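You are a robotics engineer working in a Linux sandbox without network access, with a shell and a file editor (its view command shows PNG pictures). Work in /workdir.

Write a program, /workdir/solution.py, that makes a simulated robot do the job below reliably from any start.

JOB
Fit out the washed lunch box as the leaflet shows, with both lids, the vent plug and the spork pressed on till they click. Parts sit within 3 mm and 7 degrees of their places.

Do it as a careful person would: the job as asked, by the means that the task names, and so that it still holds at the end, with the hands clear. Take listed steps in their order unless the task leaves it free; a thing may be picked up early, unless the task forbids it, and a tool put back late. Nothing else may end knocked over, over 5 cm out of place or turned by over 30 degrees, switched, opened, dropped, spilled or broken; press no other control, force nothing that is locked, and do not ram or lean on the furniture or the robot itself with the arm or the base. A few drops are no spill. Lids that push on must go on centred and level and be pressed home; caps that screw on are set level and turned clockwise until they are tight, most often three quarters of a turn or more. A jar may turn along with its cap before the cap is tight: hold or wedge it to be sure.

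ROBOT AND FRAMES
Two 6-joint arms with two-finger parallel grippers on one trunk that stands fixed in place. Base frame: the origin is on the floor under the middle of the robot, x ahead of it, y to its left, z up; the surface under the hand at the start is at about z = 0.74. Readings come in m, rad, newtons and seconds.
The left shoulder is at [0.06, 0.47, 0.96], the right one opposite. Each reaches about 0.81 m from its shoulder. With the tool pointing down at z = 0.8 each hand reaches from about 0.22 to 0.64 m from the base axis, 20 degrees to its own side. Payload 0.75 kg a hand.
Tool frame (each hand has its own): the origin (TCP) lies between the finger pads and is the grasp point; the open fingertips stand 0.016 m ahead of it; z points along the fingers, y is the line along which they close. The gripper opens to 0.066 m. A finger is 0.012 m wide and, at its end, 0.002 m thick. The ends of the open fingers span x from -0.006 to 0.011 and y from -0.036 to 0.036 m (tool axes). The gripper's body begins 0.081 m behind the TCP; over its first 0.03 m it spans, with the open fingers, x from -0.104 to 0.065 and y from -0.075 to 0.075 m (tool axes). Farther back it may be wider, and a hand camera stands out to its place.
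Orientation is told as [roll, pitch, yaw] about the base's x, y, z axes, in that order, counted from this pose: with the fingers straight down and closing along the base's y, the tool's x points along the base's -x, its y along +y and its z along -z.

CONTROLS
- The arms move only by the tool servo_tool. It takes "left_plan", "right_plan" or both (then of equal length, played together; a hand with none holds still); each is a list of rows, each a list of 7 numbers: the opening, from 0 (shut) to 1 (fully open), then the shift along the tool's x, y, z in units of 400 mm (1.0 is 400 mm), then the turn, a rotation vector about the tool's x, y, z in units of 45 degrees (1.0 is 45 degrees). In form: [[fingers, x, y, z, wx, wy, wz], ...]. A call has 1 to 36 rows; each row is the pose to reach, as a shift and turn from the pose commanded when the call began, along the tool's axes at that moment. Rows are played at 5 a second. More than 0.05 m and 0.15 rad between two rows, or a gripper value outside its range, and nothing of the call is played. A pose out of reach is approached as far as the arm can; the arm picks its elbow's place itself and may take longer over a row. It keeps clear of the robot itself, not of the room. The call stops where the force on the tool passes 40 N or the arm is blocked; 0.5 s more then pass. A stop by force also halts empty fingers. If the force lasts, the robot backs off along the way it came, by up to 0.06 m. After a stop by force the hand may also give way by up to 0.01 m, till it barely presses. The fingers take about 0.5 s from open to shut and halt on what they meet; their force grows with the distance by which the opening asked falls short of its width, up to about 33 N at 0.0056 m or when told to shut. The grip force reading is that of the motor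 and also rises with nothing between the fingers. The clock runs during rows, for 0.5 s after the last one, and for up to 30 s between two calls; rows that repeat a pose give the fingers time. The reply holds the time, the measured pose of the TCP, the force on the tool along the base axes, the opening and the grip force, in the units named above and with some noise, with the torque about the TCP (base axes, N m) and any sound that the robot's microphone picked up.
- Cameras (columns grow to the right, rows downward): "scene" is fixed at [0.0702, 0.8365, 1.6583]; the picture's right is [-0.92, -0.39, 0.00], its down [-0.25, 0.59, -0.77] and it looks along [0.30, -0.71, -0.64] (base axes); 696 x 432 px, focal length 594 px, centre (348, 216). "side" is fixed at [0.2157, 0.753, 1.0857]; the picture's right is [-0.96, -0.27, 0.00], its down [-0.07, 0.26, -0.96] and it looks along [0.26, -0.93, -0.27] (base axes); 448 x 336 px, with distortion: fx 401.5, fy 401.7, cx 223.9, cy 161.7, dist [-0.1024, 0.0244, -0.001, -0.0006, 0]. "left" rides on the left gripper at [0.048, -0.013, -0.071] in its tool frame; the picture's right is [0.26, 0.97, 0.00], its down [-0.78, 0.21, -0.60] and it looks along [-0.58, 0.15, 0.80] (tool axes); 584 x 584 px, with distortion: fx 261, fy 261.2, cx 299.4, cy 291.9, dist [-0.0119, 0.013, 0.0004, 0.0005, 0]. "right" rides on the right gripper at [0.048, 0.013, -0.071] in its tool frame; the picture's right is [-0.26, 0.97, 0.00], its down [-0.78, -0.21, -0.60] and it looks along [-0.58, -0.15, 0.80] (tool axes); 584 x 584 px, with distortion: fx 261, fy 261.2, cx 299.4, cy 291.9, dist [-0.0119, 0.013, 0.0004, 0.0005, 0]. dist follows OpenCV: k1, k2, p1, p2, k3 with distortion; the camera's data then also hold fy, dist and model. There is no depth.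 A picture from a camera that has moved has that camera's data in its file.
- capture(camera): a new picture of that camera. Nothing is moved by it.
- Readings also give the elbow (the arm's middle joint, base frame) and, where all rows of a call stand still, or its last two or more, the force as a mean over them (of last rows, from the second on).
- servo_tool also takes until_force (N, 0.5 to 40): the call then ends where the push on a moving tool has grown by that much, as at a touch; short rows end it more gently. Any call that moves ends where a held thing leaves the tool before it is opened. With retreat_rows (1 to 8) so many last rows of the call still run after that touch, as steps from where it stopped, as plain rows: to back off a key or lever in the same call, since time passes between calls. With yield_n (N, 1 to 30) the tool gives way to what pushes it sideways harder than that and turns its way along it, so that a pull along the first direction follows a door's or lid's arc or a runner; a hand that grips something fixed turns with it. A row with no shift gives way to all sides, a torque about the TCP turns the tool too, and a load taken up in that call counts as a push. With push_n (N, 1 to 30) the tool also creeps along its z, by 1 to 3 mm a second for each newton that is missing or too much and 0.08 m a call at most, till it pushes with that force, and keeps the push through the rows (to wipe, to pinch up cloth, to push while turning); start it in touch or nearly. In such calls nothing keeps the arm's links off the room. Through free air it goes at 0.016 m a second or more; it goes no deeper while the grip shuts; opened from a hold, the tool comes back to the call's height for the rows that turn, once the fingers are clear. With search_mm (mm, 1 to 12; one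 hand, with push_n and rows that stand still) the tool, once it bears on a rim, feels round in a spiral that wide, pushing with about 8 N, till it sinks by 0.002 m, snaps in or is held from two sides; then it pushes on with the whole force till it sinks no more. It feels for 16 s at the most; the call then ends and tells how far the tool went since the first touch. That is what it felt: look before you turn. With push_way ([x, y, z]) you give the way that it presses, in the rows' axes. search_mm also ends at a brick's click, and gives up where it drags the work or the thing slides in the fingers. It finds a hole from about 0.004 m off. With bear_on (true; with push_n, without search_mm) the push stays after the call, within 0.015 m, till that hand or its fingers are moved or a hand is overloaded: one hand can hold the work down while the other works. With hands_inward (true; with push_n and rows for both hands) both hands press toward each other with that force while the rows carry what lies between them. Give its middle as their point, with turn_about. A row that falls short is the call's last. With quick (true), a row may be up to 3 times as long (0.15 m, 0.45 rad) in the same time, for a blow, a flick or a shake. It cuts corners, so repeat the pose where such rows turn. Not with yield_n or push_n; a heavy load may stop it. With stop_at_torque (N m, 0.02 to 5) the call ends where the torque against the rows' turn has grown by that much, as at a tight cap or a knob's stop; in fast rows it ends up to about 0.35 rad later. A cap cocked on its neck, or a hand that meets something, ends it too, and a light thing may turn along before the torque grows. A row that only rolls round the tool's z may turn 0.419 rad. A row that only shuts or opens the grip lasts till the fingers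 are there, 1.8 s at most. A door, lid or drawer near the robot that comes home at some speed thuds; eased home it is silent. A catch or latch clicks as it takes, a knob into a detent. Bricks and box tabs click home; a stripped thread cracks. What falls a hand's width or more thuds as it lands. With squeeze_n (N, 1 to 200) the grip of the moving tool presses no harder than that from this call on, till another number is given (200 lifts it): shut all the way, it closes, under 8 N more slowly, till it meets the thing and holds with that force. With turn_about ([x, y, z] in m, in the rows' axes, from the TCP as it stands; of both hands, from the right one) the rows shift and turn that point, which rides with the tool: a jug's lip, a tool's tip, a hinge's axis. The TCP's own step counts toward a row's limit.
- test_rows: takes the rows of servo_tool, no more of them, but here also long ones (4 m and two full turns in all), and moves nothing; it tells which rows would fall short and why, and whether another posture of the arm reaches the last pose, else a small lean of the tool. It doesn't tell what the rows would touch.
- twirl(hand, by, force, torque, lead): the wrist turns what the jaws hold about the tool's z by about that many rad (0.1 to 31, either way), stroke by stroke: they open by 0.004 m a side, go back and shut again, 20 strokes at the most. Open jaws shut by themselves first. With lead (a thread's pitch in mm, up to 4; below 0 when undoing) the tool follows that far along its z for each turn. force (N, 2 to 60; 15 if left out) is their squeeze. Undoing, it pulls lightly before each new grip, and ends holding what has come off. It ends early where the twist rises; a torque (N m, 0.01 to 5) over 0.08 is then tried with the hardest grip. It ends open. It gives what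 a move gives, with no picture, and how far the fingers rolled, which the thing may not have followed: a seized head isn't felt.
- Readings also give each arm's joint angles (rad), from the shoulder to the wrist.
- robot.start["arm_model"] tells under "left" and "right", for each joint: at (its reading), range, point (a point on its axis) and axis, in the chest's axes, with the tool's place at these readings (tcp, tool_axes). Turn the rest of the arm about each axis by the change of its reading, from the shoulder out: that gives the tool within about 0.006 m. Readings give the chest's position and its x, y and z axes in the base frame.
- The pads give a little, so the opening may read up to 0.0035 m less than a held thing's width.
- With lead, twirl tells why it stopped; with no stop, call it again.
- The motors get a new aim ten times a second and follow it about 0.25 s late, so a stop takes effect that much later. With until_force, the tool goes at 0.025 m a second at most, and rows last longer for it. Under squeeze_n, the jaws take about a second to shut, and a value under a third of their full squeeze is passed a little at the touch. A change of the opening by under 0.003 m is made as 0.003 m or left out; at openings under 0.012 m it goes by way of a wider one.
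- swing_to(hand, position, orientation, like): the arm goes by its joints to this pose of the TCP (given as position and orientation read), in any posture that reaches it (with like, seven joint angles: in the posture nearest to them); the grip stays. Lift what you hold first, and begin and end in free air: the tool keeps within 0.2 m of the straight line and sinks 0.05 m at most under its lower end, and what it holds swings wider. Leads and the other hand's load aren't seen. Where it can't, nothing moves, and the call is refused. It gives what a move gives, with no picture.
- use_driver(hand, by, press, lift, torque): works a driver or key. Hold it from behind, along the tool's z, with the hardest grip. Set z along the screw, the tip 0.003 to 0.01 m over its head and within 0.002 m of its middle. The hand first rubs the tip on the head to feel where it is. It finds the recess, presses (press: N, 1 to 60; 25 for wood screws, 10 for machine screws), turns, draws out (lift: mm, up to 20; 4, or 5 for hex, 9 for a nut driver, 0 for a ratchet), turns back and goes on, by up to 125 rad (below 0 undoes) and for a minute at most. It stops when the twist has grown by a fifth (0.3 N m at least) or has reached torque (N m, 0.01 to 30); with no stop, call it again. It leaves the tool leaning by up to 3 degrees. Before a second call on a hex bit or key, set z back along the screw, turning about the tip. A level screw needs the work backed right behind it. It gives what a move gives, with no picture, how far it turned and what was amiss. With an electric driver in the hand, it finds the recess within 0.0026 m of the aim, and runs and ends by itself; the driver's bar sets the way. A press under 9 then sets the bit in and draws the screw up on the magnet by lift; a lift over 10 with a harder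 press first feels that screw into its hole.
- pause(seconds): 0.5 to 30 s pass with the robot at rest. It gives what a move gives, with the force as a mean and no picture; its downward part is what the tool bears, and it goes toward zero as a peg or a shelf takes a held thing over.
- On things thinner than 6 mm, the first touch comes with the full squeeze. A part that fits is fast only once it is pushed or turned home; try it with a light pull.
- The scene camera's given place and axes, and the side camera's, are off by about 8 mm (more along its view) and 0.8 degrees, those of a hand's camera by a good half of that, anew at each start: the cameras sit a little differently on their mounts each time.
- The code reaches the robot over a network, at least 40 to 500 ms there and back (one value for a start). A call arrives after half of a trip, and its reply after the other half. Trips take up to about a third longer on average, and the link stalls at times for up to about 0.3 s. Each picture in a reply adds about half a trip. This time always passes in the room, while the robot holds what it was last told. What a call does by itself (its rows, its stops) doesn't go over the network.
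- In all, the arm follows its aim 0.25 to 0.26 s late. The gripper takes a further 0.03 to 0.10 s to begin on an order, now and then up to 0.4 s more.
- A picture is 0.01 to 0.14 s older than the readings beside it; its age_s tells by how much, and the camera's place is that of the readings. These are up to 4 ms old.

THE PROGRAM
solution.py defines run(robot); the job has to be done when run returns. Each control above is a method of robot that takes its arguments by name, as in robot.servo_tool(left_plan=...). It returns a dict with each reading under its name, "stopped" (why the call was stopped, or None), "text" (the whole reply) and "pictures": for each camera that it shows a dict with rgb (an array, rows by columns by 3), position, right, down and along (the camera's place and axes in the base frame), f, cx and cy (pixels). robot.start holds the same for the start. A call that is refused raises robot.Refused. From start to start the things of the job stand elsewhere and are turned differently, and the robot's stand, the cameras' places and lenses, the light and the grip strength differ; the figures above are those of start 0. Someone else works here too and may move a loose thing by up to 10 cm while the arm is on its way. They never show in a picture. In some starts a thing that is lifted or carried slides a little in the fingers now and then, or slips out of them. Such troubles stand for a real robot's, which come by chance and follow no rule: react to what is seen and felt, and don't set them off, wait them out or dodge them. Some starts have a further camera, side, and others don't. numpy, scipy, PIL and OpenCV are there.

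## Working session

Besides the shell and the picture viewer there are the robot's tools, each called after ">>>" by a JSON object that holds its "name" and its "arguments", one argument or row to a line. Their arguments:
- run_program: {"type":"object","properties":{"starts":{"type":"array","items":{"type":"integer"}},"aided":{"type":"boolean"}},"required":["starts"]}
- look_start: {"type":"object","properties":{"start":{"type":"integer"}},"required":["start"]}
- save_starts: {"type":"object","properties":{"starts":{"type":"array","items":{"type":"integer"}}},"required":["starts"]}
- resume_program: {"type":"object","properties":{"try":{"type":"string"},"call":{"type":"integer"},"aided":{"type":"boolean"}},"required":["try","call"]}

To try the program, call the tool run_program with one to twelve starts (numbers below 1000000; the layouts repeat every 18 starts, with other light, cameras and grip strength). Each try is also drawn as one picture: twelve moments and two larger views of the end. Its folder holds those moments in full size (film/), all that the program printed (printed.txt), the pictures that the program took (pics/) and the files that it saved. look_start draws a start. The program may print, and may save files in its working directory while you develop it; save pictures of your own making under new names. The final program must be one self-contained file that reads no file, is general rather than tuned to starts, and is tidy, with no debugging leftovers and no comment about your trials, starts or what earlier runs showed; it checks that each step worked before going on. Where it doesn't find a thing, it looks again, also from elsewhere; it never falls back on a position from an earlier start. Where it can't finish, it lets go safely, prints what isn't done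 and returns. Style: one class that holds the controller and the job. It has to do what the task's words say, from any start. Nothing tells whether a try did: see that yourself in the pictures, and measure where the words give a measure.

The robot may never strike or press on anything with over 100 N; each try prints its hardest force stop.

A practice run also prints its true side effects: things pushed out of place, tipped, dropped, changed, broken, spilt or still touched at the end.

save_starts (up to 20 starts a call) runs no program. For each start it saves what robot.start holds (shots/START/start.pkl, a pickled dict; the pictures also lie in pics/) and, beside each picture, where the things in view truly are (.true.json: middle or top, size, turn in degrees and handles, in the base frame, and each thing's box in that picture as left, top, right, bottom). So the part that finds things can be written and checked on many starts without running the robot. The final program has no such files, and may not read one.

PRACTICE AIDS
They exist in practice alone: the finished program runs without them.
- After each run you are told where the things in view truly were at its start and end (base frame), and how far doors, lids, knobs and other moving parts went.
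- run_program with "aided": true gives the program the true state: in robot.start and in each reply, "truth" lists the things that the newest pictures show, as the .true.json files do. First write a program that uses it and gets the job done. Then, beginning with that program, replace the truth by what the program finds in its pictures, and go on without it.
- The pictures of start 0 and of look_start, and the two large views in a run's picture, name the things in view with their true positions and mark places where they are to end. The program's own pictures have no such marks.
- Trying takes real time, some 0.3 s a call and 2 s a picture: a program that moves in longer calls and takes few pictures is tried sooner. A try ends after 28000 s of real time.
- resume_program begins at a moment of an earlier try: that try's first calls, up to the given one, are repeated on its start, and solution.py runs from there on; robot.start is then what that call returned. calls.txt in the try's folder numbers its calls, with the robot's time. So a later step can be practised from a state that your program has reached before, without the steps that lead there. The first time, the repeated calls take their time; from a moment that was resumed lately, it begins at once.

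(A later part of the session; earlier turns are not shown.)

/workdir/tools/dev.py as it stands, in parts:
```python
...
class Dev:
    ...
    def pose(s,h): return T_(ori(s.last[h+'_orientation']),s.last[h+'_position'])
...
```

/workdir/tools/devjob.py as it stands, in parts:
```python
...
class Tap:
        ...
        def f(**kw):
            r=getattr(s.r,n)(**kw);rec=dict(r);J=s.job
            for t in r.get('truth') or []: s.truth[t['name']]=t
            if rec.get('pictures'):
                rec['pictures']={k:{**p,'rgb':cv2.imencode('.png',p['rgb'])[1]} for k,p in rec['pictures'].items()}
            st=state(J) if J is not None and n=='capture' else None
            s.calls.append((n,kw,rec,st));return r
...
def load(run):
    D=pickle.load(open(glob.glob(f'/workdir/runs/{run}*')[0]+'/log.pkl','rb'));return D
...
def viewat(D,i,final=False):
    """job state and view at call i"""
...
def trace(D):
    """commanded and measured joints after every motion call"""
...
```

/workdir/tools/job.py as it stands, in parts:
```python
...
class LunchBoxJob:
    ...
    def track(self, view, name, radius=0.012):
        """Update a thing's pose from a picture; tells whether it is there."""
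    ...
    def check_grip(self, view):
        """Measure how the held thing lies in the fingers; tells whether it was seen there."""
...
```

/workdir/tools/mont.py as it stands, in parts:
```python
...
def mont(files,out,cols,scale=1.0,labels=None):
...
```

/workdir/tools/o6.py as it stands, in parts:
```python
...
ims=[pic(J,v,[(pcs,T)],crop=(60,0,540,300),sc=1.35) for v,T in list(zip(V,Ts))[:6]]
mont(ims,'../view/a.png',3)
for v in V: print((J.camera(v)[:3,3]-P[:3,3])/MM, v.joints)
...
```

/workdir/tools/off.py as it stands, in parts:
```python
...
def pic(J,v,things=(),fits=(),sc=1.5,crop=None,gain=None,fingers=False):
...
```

>>> {"name": "run_program", "arguments": {
  "starts": [15],
  "aided": true
}}

```text
start 15: the program ran to its end; ended at 329 s after 234 calls; force stops 0; side effects: none; picture: runs/012_start15/film.png
truly, at the start (base frame, m): lunch box middle [0.409, -0.071, 0.77], turned 153.0 degrees; dressing pot middle [0.335, 0.324, 0.76], turned 24.0 degrees; long divider middle [0.545, 0.168, 0.774], turned -65.0 degrees; short divider middle [0.507, 0.151, 0.774], turned -65.0 degrees; ice pack middle [0.297, 0.123, 0.751], turned 9.0 degrees; dressing pot lid middle [0.39, 0.14, 0.746], turned -150.0 degrees; lunch box lid middle [0.475, -0.352, 0.757], turned 96.0 degrees; vent plug middle [0.611, -0.097, 0.75], turned -93.0 degrees; spork middle [0.299, -0.267, 0.757], turned -92.0 degrees; spork rest middle [0.299, -0.262, 0.746], turned -92.0 degrees; peg rack middle [0.527, 0.16, 0.755], turned -65.0 degrees
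truly, at the end (base frame, m): lunch box middle [0.337, -0.001, 0.77], turned 0.0 degrees; dressing pot middle [0.387, -0.03, 0.764], turned -10.0 degrees; long divider middle [0.545, 0.168, 0.774], turned -65.0 degrees; short divider middle [0.507, 0.151, 0.774], turned -65.0 degrees; ice pack middle [0.297, 0.123, 0.751], turned 9.0 degrees; dressing pot lid middle [0.387, -0.029, 0.783], turned 176.0 degrees; lunch box lid middle [0.475, -0.352, 0.757], turned 96.0 degrees; vent plug middle [0.611, -0.097, 0.75], turned -93.0 degrees; spork middle [0.299, -0.267, 0.757], turned -92.0 degrees; juice jug middle [0.37, 0.557, 0.774], turned -90.0 degrees; dust cover middle [0.545, 0.575, 0.778], turned -90.0 degrees; spork rest middle [0.299, -0.262, 0.746], turned -92.0 degrees; juicer motor base middle [0.48, 0.775, 0.779], turned -90.0 degrees; peg rack middle [0.527, 0.16, 0.755], turned -65.0 degrees
.1 0.1 0.2 0.4 0.4 1.1]
[176] track box 176 0.88 [ 0.3 -0.3  0.4  0.  -0.  -0.1] [0.1 0.1 0.2 0.2 0.2 0.2]
[176] line up 36.0 [-0.1 -0.7  0.2  1.1 -0.6  0.7]
[183] settle 5 [ 0.5  0.4  0.6 -0.2  0.  -0.1]
[184] grip pot lid 95 0.93 [ 0.  -0.1 -0.1 -0.1  0.2  1.4] [0.1 0.1 0.2 0.4 0.4 1.1]
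[184] track box 178 0.9 [ 0.4  0.4 -0.3  0.1 -0.1  0.2] [0.1 0.1 0.1 0.2 0.2 0.2]
[184] line up 36.0 [ 1.1  0.8  0.2 -0.4  0.2  1.4]
[191] settle 5 [-0.8 -0.2  2.  -0.1  0.  -0.1]
[192] grip pot lid 93 0.91 [ 0.  -0.1 -0.1 -0.   0.1  0.8] [0.1 0.1 0.2 0.4 0.4 1.1]
[192] track box 179 0.9 [-0.3  0.  -0.  -0.   0.  -0. ] [0.1 0.1 0.1 0.2 0.2 0.2]
[192] line up 36.0 [-1.  -0.3  1.9 -0.3  0.2  0.7]
[198] settle 5 [ 0.1 -0.3  1.4 -0.3 -0.1 -0.1]
[199] grip pot lid 98 0.96 [ 0.1 -0.1 -0.2  0.   0.3  1.1] [0.1 0.1 0.2 0.4 0.4 1.1]
[199] track box 175 0.9 [ 0.3 -0.2 -0.3  0.  -0.   0.1] [0.1 0.1 0.1 0.2 0.2 0.2]
[206] settle 5 [-1.7 -0.4  2.3  0.1  0.2 -0.1]
[207] grip pot lid 87 0.84 [-0.3 -0.1  0.3 -0.3 -1.2  0.4] [0.1 0.1 0.2 0.4 0.4 1.1]
[207] track box 210 0.93 [ 0.5 -0.5  0.9  0.1  0.   0.1] [0.1 0.2 0.1 0.2 0.2 0.3]
[207] line up 14.0 [-1.2 -0.5  3.3  1.3  1.   0.3]
[211] settle 3 [-0.2  0.1  0.4 -0.1 -0.1 -0.1]
[212] grip pot lid 85 0.84 [-0.1  0.1  0.   0.7 -0.   0.3] [0.1 0.1 0.2 0.4 0.4 1.1]
[212] track box 212 0.94 [-0.2  0.5 -0.2  0.   0.1 -0. ] [0.1 0.2 0.1 0.2 0.2 0.2]
[212] line up 14.0 [-0.5  0.6  0.1  0.1 -0.6  0.3]
[216] settle 3 [ 0.4  0.3  1.3 -0.3  0.1  0.1]
[217] grip pot lid 87 0.86 [ 0.1 -0.1 -0.  -0.6 -0.6 -0.4] [0.1 0.1 0.2 0.4 0.4 1.1]
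[217] track box 214 0.93 [ 0.  -0.2 -0.2  0.   0.   0. ] [0.1 0.2 0.1 0.2 0.2 0.2]
[217] line up 14.0 [ 0.6  0.1  1.1  0.1  0.7 -0.3]
[218]   sink 11.0 [-0.2  2.  -7.5  0.5  0.7 -0.4] [-0.3, 2.0, -0.6]
[218] sunk 18.48
[219]   press 6 [-0.4  2.1 -7.5  0.6  0.7 -0.4] [-1.0, 1.9, 0.1]  None
[220]   press 10 [-0.4  2.1 -7.4  0.6  0.7 -0.4] [-0.4, -0.5, -0.1]  None
[221]   press 14 [ 0.8  0.5 -4.4  0.2  0.5 -0.4] [1.2, -0.6, 1.6]  None
[222]   press 18 [ 1.9 -1.  -0.3 -0.4  0.2 -0.4] [-0.7, 2.0, 0.7]  None
[223]   press 22 [ 3.4 -3.9  5.4 -0.9 -0.1 -0.4] [1.0, -2.1, 0.8]  None
[224]   press 26 [ 4.  -4.3  6.6 -1.  -0.3 -0.4] [-0.1, 1.6, 2.8]  None
[225]   press 30 [ 4.  -4.2  7.  -1.  -0.3 -0.4] [-1.2, 2.5, 6.0]  None
[226]   press 34 [ 3.7 -4.   7.1 -1.  -0.3 -0.3] [0.3, 0.0, 8.8]  None
[227] clicked False
[230] left at [-4.5 -2.5  4.3  0.1  0.9  0.4]
TRUE pot lid [ 50. -28.  37.] 176 tilt 0 [0.777, 0.789]
MARK pot lid 232
```

```bash
cd /workdir; grep -v "track\|grip pot\|grip box" runs/012_start15/printed.txt | head -75 | cut -c1-170; tail -5 runs/012_start15/calls.txt
```

```text
  box [-0.  0.  0.] yaw 0.0;  pot [-3.   1.2  0.8] yaw 0.0;  pot lid [ 1.5 -0.9 -0.2] yaw 0.0;  long divider [-2.   2.7  0.2] yaw 179.8;  short divider [-1.7  0.2  0.1] y
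  rack [-1.8  0.9 -0.3] yaw -0.3;
MARK survey 45
right 0.9570745034303562
[51] settle 0 [-0.2  0.5 -0.3  0.1  0.1  0.1]
[57] settle 5 [-0.6  0.2  1.4 -0.1 -0.2  0.4]
[58] at grip [-2.4 -0.9 -1.1 -0.4  0.4  0.5]
[59] closed 2.3 [-2.3 -0.8 -0.5 -0.3  0.3  0.3] 33.1
[60] lifted 2.3 [ 0.7  1.6  2.4  0.  -0.1  0.1]
[67] settle 1 [ 1.4  0.5  3.9  0.2 -0.2 -0.1]
[68]   sink 5.0 [ 0.   1.   2.4  0.4  0.  -0.2] [-0.3, -0.4, -1.4]
[69]   sink 2.0 [-0.1  1.  -0.3  0.4  0.  -0.2] [-2.1, -5.5, 4.9]
[70]   sink -1.0 [-0.2  0.8 -3.3  0.3  0.  -0.1] [-2.4, -3.4, 9.6]
[71]   sink -4.0 [-0.4  0.5 -6.3  0.3  0.2 -0.1] [-2.3, -3.8, 14.6]
[71] set down 2.31
MARK box 76
pot left 1.0120779786446337
[83] settle 1 [-0.5  0.4 -0.5  0.1  0.1 -0.1]
[85] settle 1 [ 0.1  0.1  0.9 -0.2 -0.1 -0.1]
[86] at grip [-0.   1.  -0.  -0.1 -0.   0.4]
[87] closed 37.1 [-0.   1.2  0.1  0.  -0.   0.3] 32.9
[88] lifted 37.1 [-1.   1.7 -1.6  0.2  0.2  0.2]
[98] settle 5 [-0.  -1.4  3.3 -0.3 -0.3  0. ]
[99] line up 68.0 [-0.1 -1.6  3.1 -0.3 -0.3  0.4]
[105] settle 5 [-0.1  0.2  1.6 -0.   0.   0.1]
[106] line up 68.0 [0.1 0.5 1.5 0.4 0.  0. ]
[113] settle 5 [ 1.6  0.2  4.1 -0.2 -0.3  0.2]
[114] line up 15.0 [-0.1 -1.3  4.3 -0.2 -0.2 -2.7]
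[120] settle 5 [-0.3 -0.4  0.4 -0.2 -0.3 -0.3]
[121] line up 15.0 [ 1.3  0.5  0.4 -0.  -0.3  3.3]
[128] settle 5 [ 0.4  0.3  2.6 -0.2 -0.   0.1]
[129] line up 15.0 [ 0.7  0.7  2.8 -0.3 -0.1  0.4]
[136] settle 5 [-0.7  1.   0.4  0.   0.1  0.1]
[137] line up 15.0 [-0.8  0.5  0.   0.   0.2  0. ]
[138] settle 0 [-0.2 -0.5 -1.  -0.3 -0.2  0.1]
[140]   sink 11.8 [-1.1 -0.4 -1.8 -0.1 -0.  -0. ] [-2.0, 3.5, 1.5]
[141]   sink 8.8 [-1.  -0.3 -1.5 -0.1 -0.  -0.1] [-1.4, 2.6, 0.8]
[142]   sink 5.8 [-1.1 -0.3 -1.1 -0.1 -0.  -0.1] [-2.3, 2.5, 2.6]
[143]   sink 2.8 [-1.3 -0.3 -0.3 -0.2 -0.1 -0.1] [-2.6, 2.6, 1.7]
[144]   sink -0.2 [-1.4  0.4 -2.2 -0.1 -0.  -0.1] [-3.6, 5.0, 3.4]
[145]   sink -3.2 [-2.3  1.2 -4.9  0.3  0.3 -0.3] [-1.9, 3.0, 6.3]
[145] sunk 1.74
[148] left at [ 1.9  2.   1.7  0.2 -0.4  0.3]
TRUE pot [ 50. -29.   4.] -9 tilt 0 [0.744, 0.784]
MARK pot 150
pot lid left 1.150913973677256
[155] settle 0 [ 0.6  0.   0.2 -0.2 -0.3  0.2]
[156] settle 0 [ 0.   0.4 -0.1 -0.2 -0.2  0.2]
[157] at grip [-0.3  0.  -0.2 -0.2 -0.2  0.1]
[158] closed 44.1 [-0.7  0.2 -0.2 -0.1 -0.2  0.2] 33.1
[159] lifted 44.1 [-2.9 -0.  -0.8  0.1  0.3 -0.2]
[168] settle 5 [ 0.4 -0.   0.5 -0.1  0.1  0.1]
[169] line up 36.0 [ 1.6 -2.5 -1.9 -3.2 -0.4 -0.6]
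[175] settle 5 [-0.2 -0.5 -0.5  0.2 -0.   0.1]
[176] line up 36.0 [-0.1 -0.7  0.2  1.1 -0.6  0.7]
[183] settle 5 [ 0.5  0.4  0.6 -0.2  0.  -0.1]
[184] line up 36.0 [ 1.1  0.8  0.2 -0.4  0.2  1.4]
[191] settle 5 [-0.8 -0.2  2.  -0.1  0.  -0.1]
[192] line up 36.0 [-1.  -0.3  1.9 -0.3  0.2  0.7]
[198] settle 5 [ 0.1 -0.3  1.4 -0.3 -0.1 -0.1]
[206] settle 5 [-1.7 -0.4  2.3  0.1  0.2 -0.1]
[207] line up 14.0 [-1.2 -0.5  3.3  1.3  1.   0.3]
[211] settle 3 [-0.2  0.1  0.4 -0.1 -0.1 -0.1]
[212] line up 14.0 [-0.5  0.6  0.1  0.1 -0.6  0.3]
[216] settle 3 [ 0.4  0.3  1.3 -0.3  0.1  0.1]
[217] line up 14.0 [ 0.6  0.1  1.1  0.1  0.7 -0.3]
[218]   sink 11.0 [-0.2  2.  -7.5  0.5  0.7 -0.4] [-0.3, 2.0, -0.6]
[218] sunk 18.48
[219]   press 6 [-0.4  2.1 -7.5  0.6  0.7 -0.4] [-1.0, 1.9, 0.1]  None
[220]   press 10 [-0.4  2.1 -7.4  0.6  0.7 -0.4] [-0.4, -0.5, -0.1]  None
[221]   press 14 [ 0.8  0.5 -4.4  0.2  0.5 -0.4] [1.2, -0.6, 1.6]  None
[222]   press 18 [ 1.9 -1.  -0.3 -0.4  0.2 -0.4] [-0.7, 2.0, 0.7]  None
[223]   press 22 [ 3.4 -3.9  5.4 -0.9 -0.1 -0.4] [1.0, -2.1, 0.8]  None
[224]   press 26 [ 4.  -4.3  6.6 -1.  -0.3 -0.4] [-0.1, 1.6, 2.8]  None
[225]   press 30 [ 4.  -4.2  7.  -1.  -0.3 -0.4] [-1.2, 2.5, 6.0]  None
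230 321.9 s servo_tool
231 322.1 s capture
232 323.6 s pause
233 328.3 s servo_tool
234 329.1 s swing_to
```

View /workdir/runs/012_start15/film.png

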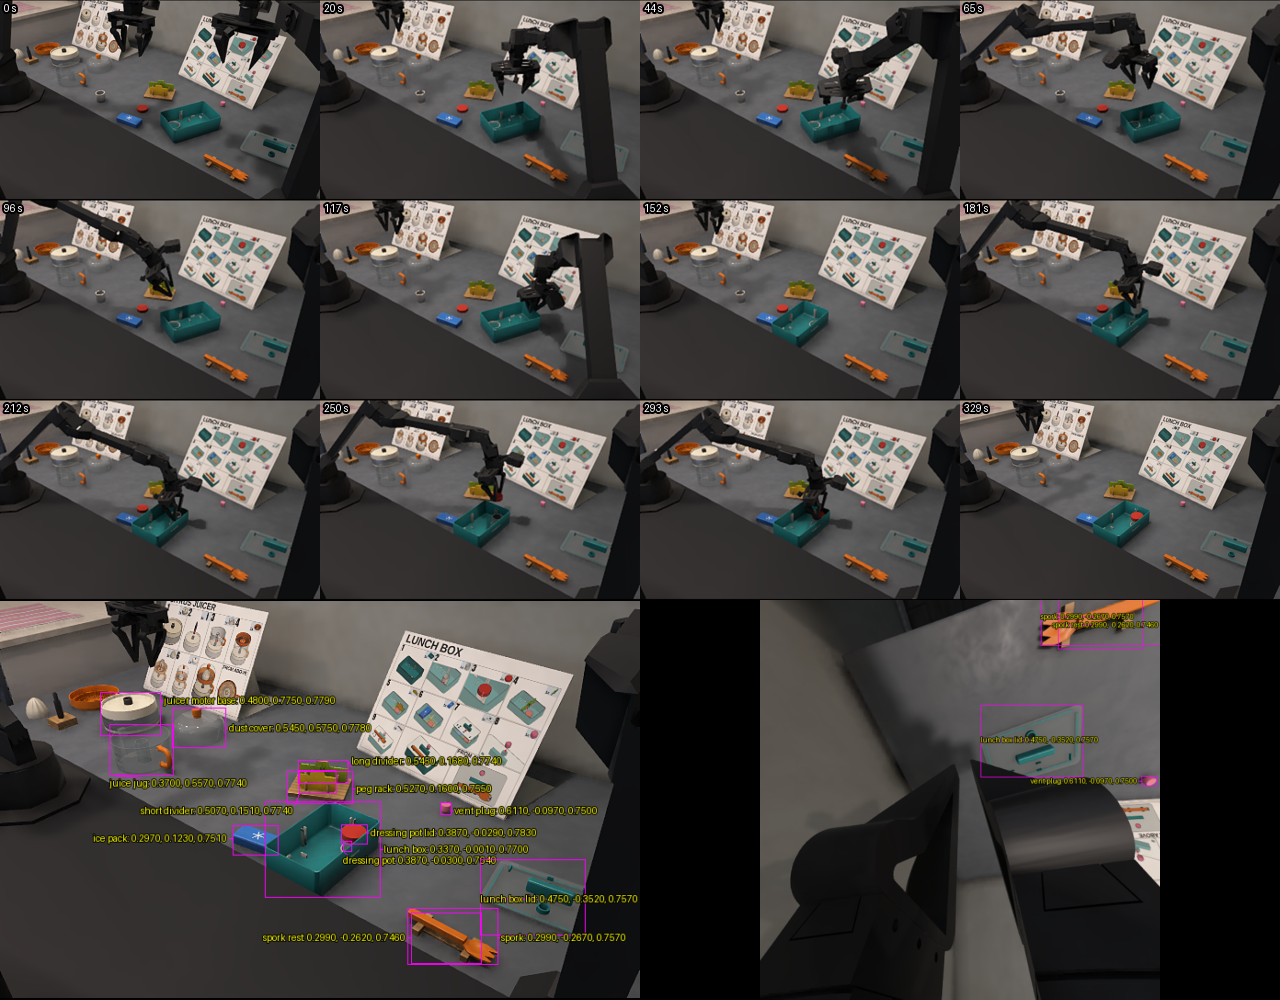

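```bash
cd /workdir/tools; cat > t8.py <<'E'
from devjob import *
np.set_printoptions(precision=0,suppress=True,linewidth=200)
D=load('012');tr=trace(D)
for a,b in ((177,227),):
    T=[t for t in tr if a<=t.i+1<=b];q0=T[0].q;p0=T[0].pose
    for t in T: print(t.i+1,t.rows,((t.cmd-q0)*1e3).round().astype(int),((t.q-t.cmd)*1e3).round().astype(int),np.array2string((t.pose[:3,3]-p0[:3,3])*1e3,precision=1),t.rec[t.h+'_wrist_force'][2])
print(np.round(q0*100))
E
python t8.py
```

```text
177 3 [ -4  -9 -12   3  -2  -1] [ 4  9 12 -3  2  1] [0. 0. 0.] -0.2
178 2 [ -3  -5 -10   5  -4   1] [ 3  6  8 -5  0  1] [ 0.8 -0.9  0.6] 1.0
179 2 [-1 -2 -8  6 -1  3] [ 1  7  4  2  0 -3] [ 1.6  0.4 -2. ] 0.6
180 2 [-1  0 -7  4  2  4] [ 1  6  8  5 -2 -4] [ 0.8  1.7 -3.7] 0.1
181 2 [-1  0 -7  2  0  4] [ 1  5  9  7 -1 -5] [ 0.7  1.7 -3.9] 0.6
182 2 [-1  0 -7  0 -3  5] [ 1  7  7  4  0 -5] [ 0.4  0.6 -4.2] 1.2
183 2 [ 0  0 -7  0 -1  7] [ 0  9  4  5  1 -9] [ 0.3  0.7 -4.5] 0.0
185 3 [  1  -5   5   0 -11 -24] [-1 12  0  1  3  2] [ 0.1  0.7 -5.6] 0.6
186 2 [  3  -6   4   1 -10 -25] [-2 14 -1  1  3  2] [ 0.6  1.1 -5.8] 0.3
187 2 [  5  -7   4   2  -9 -24] [-1 15  2  1  1  2] [ 1.7  2.3 -6.2] 0.5
188 2 [  4  -9   3   1  -9 -24] [ 0 16  5  1  0  2] [ 1.7  2.5 -6.4] -0.1
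189 2 [  3 -11   2   0 -10 -24] [ 1 20  1  0 10  3] [ 1.   3.3 -6.8] 0.1
190 2 [  2 -13   1   0 -15 -24] [ 2 21  5  0  7  3] [ 1.6  2.3 -6.5] -0.5
191 2 [  1 -15   0   0 -15 -24] [ 3 22  7  3  2  1] [ 2.1  1.8 -6.3] 0.0
193 3 [  1 -19   9  -2 -20 -37] [ 3 25 -1  1  6  9] [ 1.8  1.6 -6.3] -1.5
194 2 [  1 -20   9  -3 -16 -42] [ 3 27  0  1  3  7] [ 1.5  1.5 -6.3] -0.9
195 2 [  0 -22   8  -2 -14 -41] [ 4 28  1  0  1  6] [ 1.3  1.8 -6.4] -0.9
196 2 [  0 -24   8  -2 -12 -40] [ 4 31 -2  0  9  6] [ 0.7  2.5 -6.3] -1.2
197 2 [  0 -25   7  -2 -16 -40] [ 4 31  2  3  5  4] [ 1.6  2.2 -6. ] -0.2
198 2 [ -1 -27   6  -2 -15 -39] [ 4 32  2  4  6  2] [ 1.1  1.8 -5.8] -0.1
200 4 [ -1  21  38  -4 -73 -55] [ 3  1  9  2  2 14] [  0.2   1.8 -25.7] 1.1
201 2 [  1  22  37  -4 -78 -63] [ 2  3 15  1 -3  8] [  0.    1.8 -29.1] 1.0
202 2 [  2  20  36  -3 -80 -58] [ 1  7 12 -2  4  3] [ -0.2   2.  -29.6] 0.3
203 2 [  3  18  35  -1 -83 -53] [ 0 10 13 -3  4  0] [  0.3   1.4 -29.3] 0.3
204 2 [  4  16  34   0 -82 -49] [-1 12 13 -4  4 -3] [  0.4   1.4 -29.2] -0.5
205 2 [  5  14  33   1 -82 -46] [ 0 14 14 -4 -2  4] [  2.6   1.4 -29.1] 0.2
206 2 [  4  12  32   0 -76 -51] [ 2 17 12 -1 -5  2] [  3.    1.8 -29.2] 0.2
208 3 [  4  49 -36   3 -12 -63] [ 1  7 18 -3 -4  6] [  2.5   2.  -27.3] 0.2
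209 2 [  3  47 -37   2 -13 -65] [ 3 12  7 -2  6  7] [  3.4   1.4 -26. ] 0.6
210 2 [  1  47 -37   2 -12 -67] [ 4 12  7 -1  5  7] [  3.4   1.4 -25.9] -1.1
211 2 [  0  47 -37   1 -11 -67] [ 4 12  7  0  3  5] [  2.6   0.9 -26.1] 0.3
213 3 [ -4  18 -11  15 -25 -80] [ 3 39  3  1  3  0] [  0.8   2.9 -31.5] -1.4
214 2 [ -4  14 -13  14 -28 -76] [ 3 42  4 -3  7  3] [  0.5   2.4 -30.2] -0.9
215 2 [ -3  10 -15  15 -30 -77] [ 2 45  4  1 10  2] [  1.5   2.1 -28.7] -1.8
216 2 [ -3   7 -17  14 -31 -77] [ 1 47  0  3 12  2] [  1.6   1.  -27.2] -1.6
218 3 [  0  39 -48   7  -7 -66] [-1 14 16  6  1 -8] [  2.4  -0.9 -21.7] -0.6
219 2 [ -4  32 -33  14 -13 -78] [ 3 21  1 -2  5  3] [  2.6  -1.  -21.7] 0.1
220 2 [ -4  38 -29  14 -12 -78] [ 3 15 -3 -2  4  3] [  2.6  -1.  -21.8] -0.1
221 2 [ -4  45 -25  14 -11 -78] [2 9 3 0 1 2] [  1.4   0.6 -24.7] 1.6
222 2 [ -4  51 -22  14 -10 -78] [ 2 11 -5  0  6  2] [  0.5   2.  -28.7] 0.7
223 2 [ -4  57 -18  14  -9 -78] [ 3  6  7  0 -2  3] [ -1.    4.8 -34.4] 0.8
224 2 [ -4  63 -14  14  -8 -78] [ 3  2  3 -1 -1  4] [ -1.5   5.2 -35.6] 2.8
225 2 [ -4  69 -10  14  -7 -78] [ 3 -3 -2 -1 -2  4] [ -1.5   5.1 -36. ] 6.0
226 2 [ -4  76  -6  14  -6 -78] [  3  -7 -10  -1  -2   4] [ -1.2   4.9 -36.1] 8.8
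227 2 [ -4  38 -22  14 -15 -77] [ 2 29  8  0  5  2] [ -1.1   4.5 -35.7] -0.5
[-98.  95.  81.  -2. 123.  37.]
```

```bash
cd /workdir/tools; cat > show.py <<'E'
"""show.py RUN call[:name,name] ... : pictures with fits redone"""
from devjob import *
D=load(sys.argv[1]);ims=[];sc=float(sys.argv[2])
for a in sys.argv[3:]:
    i,_,names=a.partition(':');J,v,tr=viewat(D,int(i)-1);fits=[];J.robot=SimpleNamespace(calls=[0]*int(i))
    f0=J.fit_pieces
    def spy(*a,**k): fits.append(f0(*a,**k));return fits[-1]
    J.fit_pieces=spy;keep=[]
    for n in filter(None,names.replace('_',' ').split(',')):
        fits.clear();J.check_grip(v) if n=='g' else J.track(v,n);keep.append(max(fits,key=lambda f:f.count))
    im=pic(J,v,fits=keep,sc=sc,crop=(0,0,584,500));cv2.putText(im,i,(4,20),0,.7,(0,255,255),2);ims.append(im)
mont(ims,'../view/a.png',3 if len(ims)!=4 else 2)
E
grep -n "grip" ../runs/012_start15/printed.txt | cut -d: -f2 | head -24 | cut -c1-110; python show.py 012 1.1 61:g 89:g 114:g,box 160:g 169:g,box 207:g,box >/dev/null
```

```text
[58] at grip [-2.4 -0.9 -1.1 -0.4  0.4  0.5]
[61] grip box 111 0.69 [-0.2  0.5 -1.  -0.9 -0.7 -0. ] [0.1 0.1 0.3 0.1 0.3 0.1]
[64] grip box 133 0.83 [-0.4  0.2 -1.  -0.   0.3  0.3] [0.1 0.1 0.4 0.1 0.3 0.1]
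[86] at grip [-0.   1.  -0.  -0.1 -0.   0.4]
[89] grip pot 125 0.89 [ 0.4 -0.2  0.3  0.1  0.1 -0.2] [0.3 0.1 0.3 0.4 0.3 1.2]
[91] grip pot 97 0.69 [ 0.2 -0.  -0.   0.3  0.3  0.2] [0.3 0.1 0.3 0.4 0.3 1.2]
[99] grip pot 100 0.69 [-0.1  0.   0.1 -0.  -0.   0.3] [0.3 0.1 0.4 0.4 0.3 1.2]
[106] grip pot 98 0.69 [-0.3  0.   0.4  0.2 -0.3  0. ] [0.3 0.1 0.4 0.4 0.3 1.2]
[114] grip pot 117 0.82 [ 0.1  0.  -0.4 -0.1 -0.5  0.3] [0.3 0.1 0.3 0.4 0.3 1.1]
[121] grip pot 109 0.77 [-0.1  0.   0.1  0.1 -0.1  0.1] [0.3 0.1 0.3 0.3 0.3 1.1]
[129] grip pot 123 0.87 [ 0.1 -0.  -0.   0.   0.   0.1] [0.3 0.1 0.3 0.3 0.3 1.1]
[137] grip pot 121 0.85 [ 0.2 -0.  -0.2  0.1  0.2  0.3] [0.3 0.1 0.3 0.3 0.3 1.1]
[139] grip pot 114 0.8 [-0.2  0.   0.2  0.1 -0.2  0.4] [0.3 0.1 0.3 0.3 0.3 1.1]
[157] at grip [-0.3  0.  -0.2 -0.2 -0.2  0.1]
[160] grip pot lid 97 0.98 [ 0.6 -0.  -0.5 -0.3 -0.1 -0.2] [0.1 0.1 0.2 0.4 0.3 1. ]
[162] grip pot lid 52 0.96 [ 0.9 -0.   0.5  0.1 -6.3 -0.4] [0.2 0.1 0.2 0.5 0.7 1.2]
[169] grip pot lid 92 0.9 [-0.2  0.2 -0.3 -0.1  2.9 -0.4] [0.1 0.1 0.2 0.4 0.4 1.1]
[176] grip pot lid 89 0.88 [-0.2  0.1  0.3  0.9 -0.7  0.6] [0.1 0.1 0.2 0.4 0.4 1.1]
[184] grip pot lid 95 0.93 [ 0.  -0.1 -0.1 -0.1  0.2  1.4] [0.1 0.1 0.2 0.4 0.4 1.1]
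[192] grip pot lid 93 0.91 [ 0.  -0.1 -0.1 -0.   0.1  0.8] [0.1 0.1 0.2 0.4 0.4 1.1]
[199] grip pot lid 98 0.96 [ 0.1 -0.1 -0.2  0.   0.3  1.1] [0.1 0.1 0.2 0.4 0.4 1.1]
[207] grip pot lid 87 0.84 [-0.3 -0.1  0.3 -0.3 -1.2  0.4] [0.1 0.1 0.2 0.4 0.4 1.1]
[212] grip pot lid 85 0.84 [-0.1  0.1  0.   0.7 -0.   0.3] [0.1 0.1 0.2 0.4 0.4 1.1]
[217] grip pot lid 87 0.86 [ 0.1 -0.1 -0.  -0.6 -0.6 -0.4] [0.1 0.1 0.2 0.4 0.4 1.1]
```

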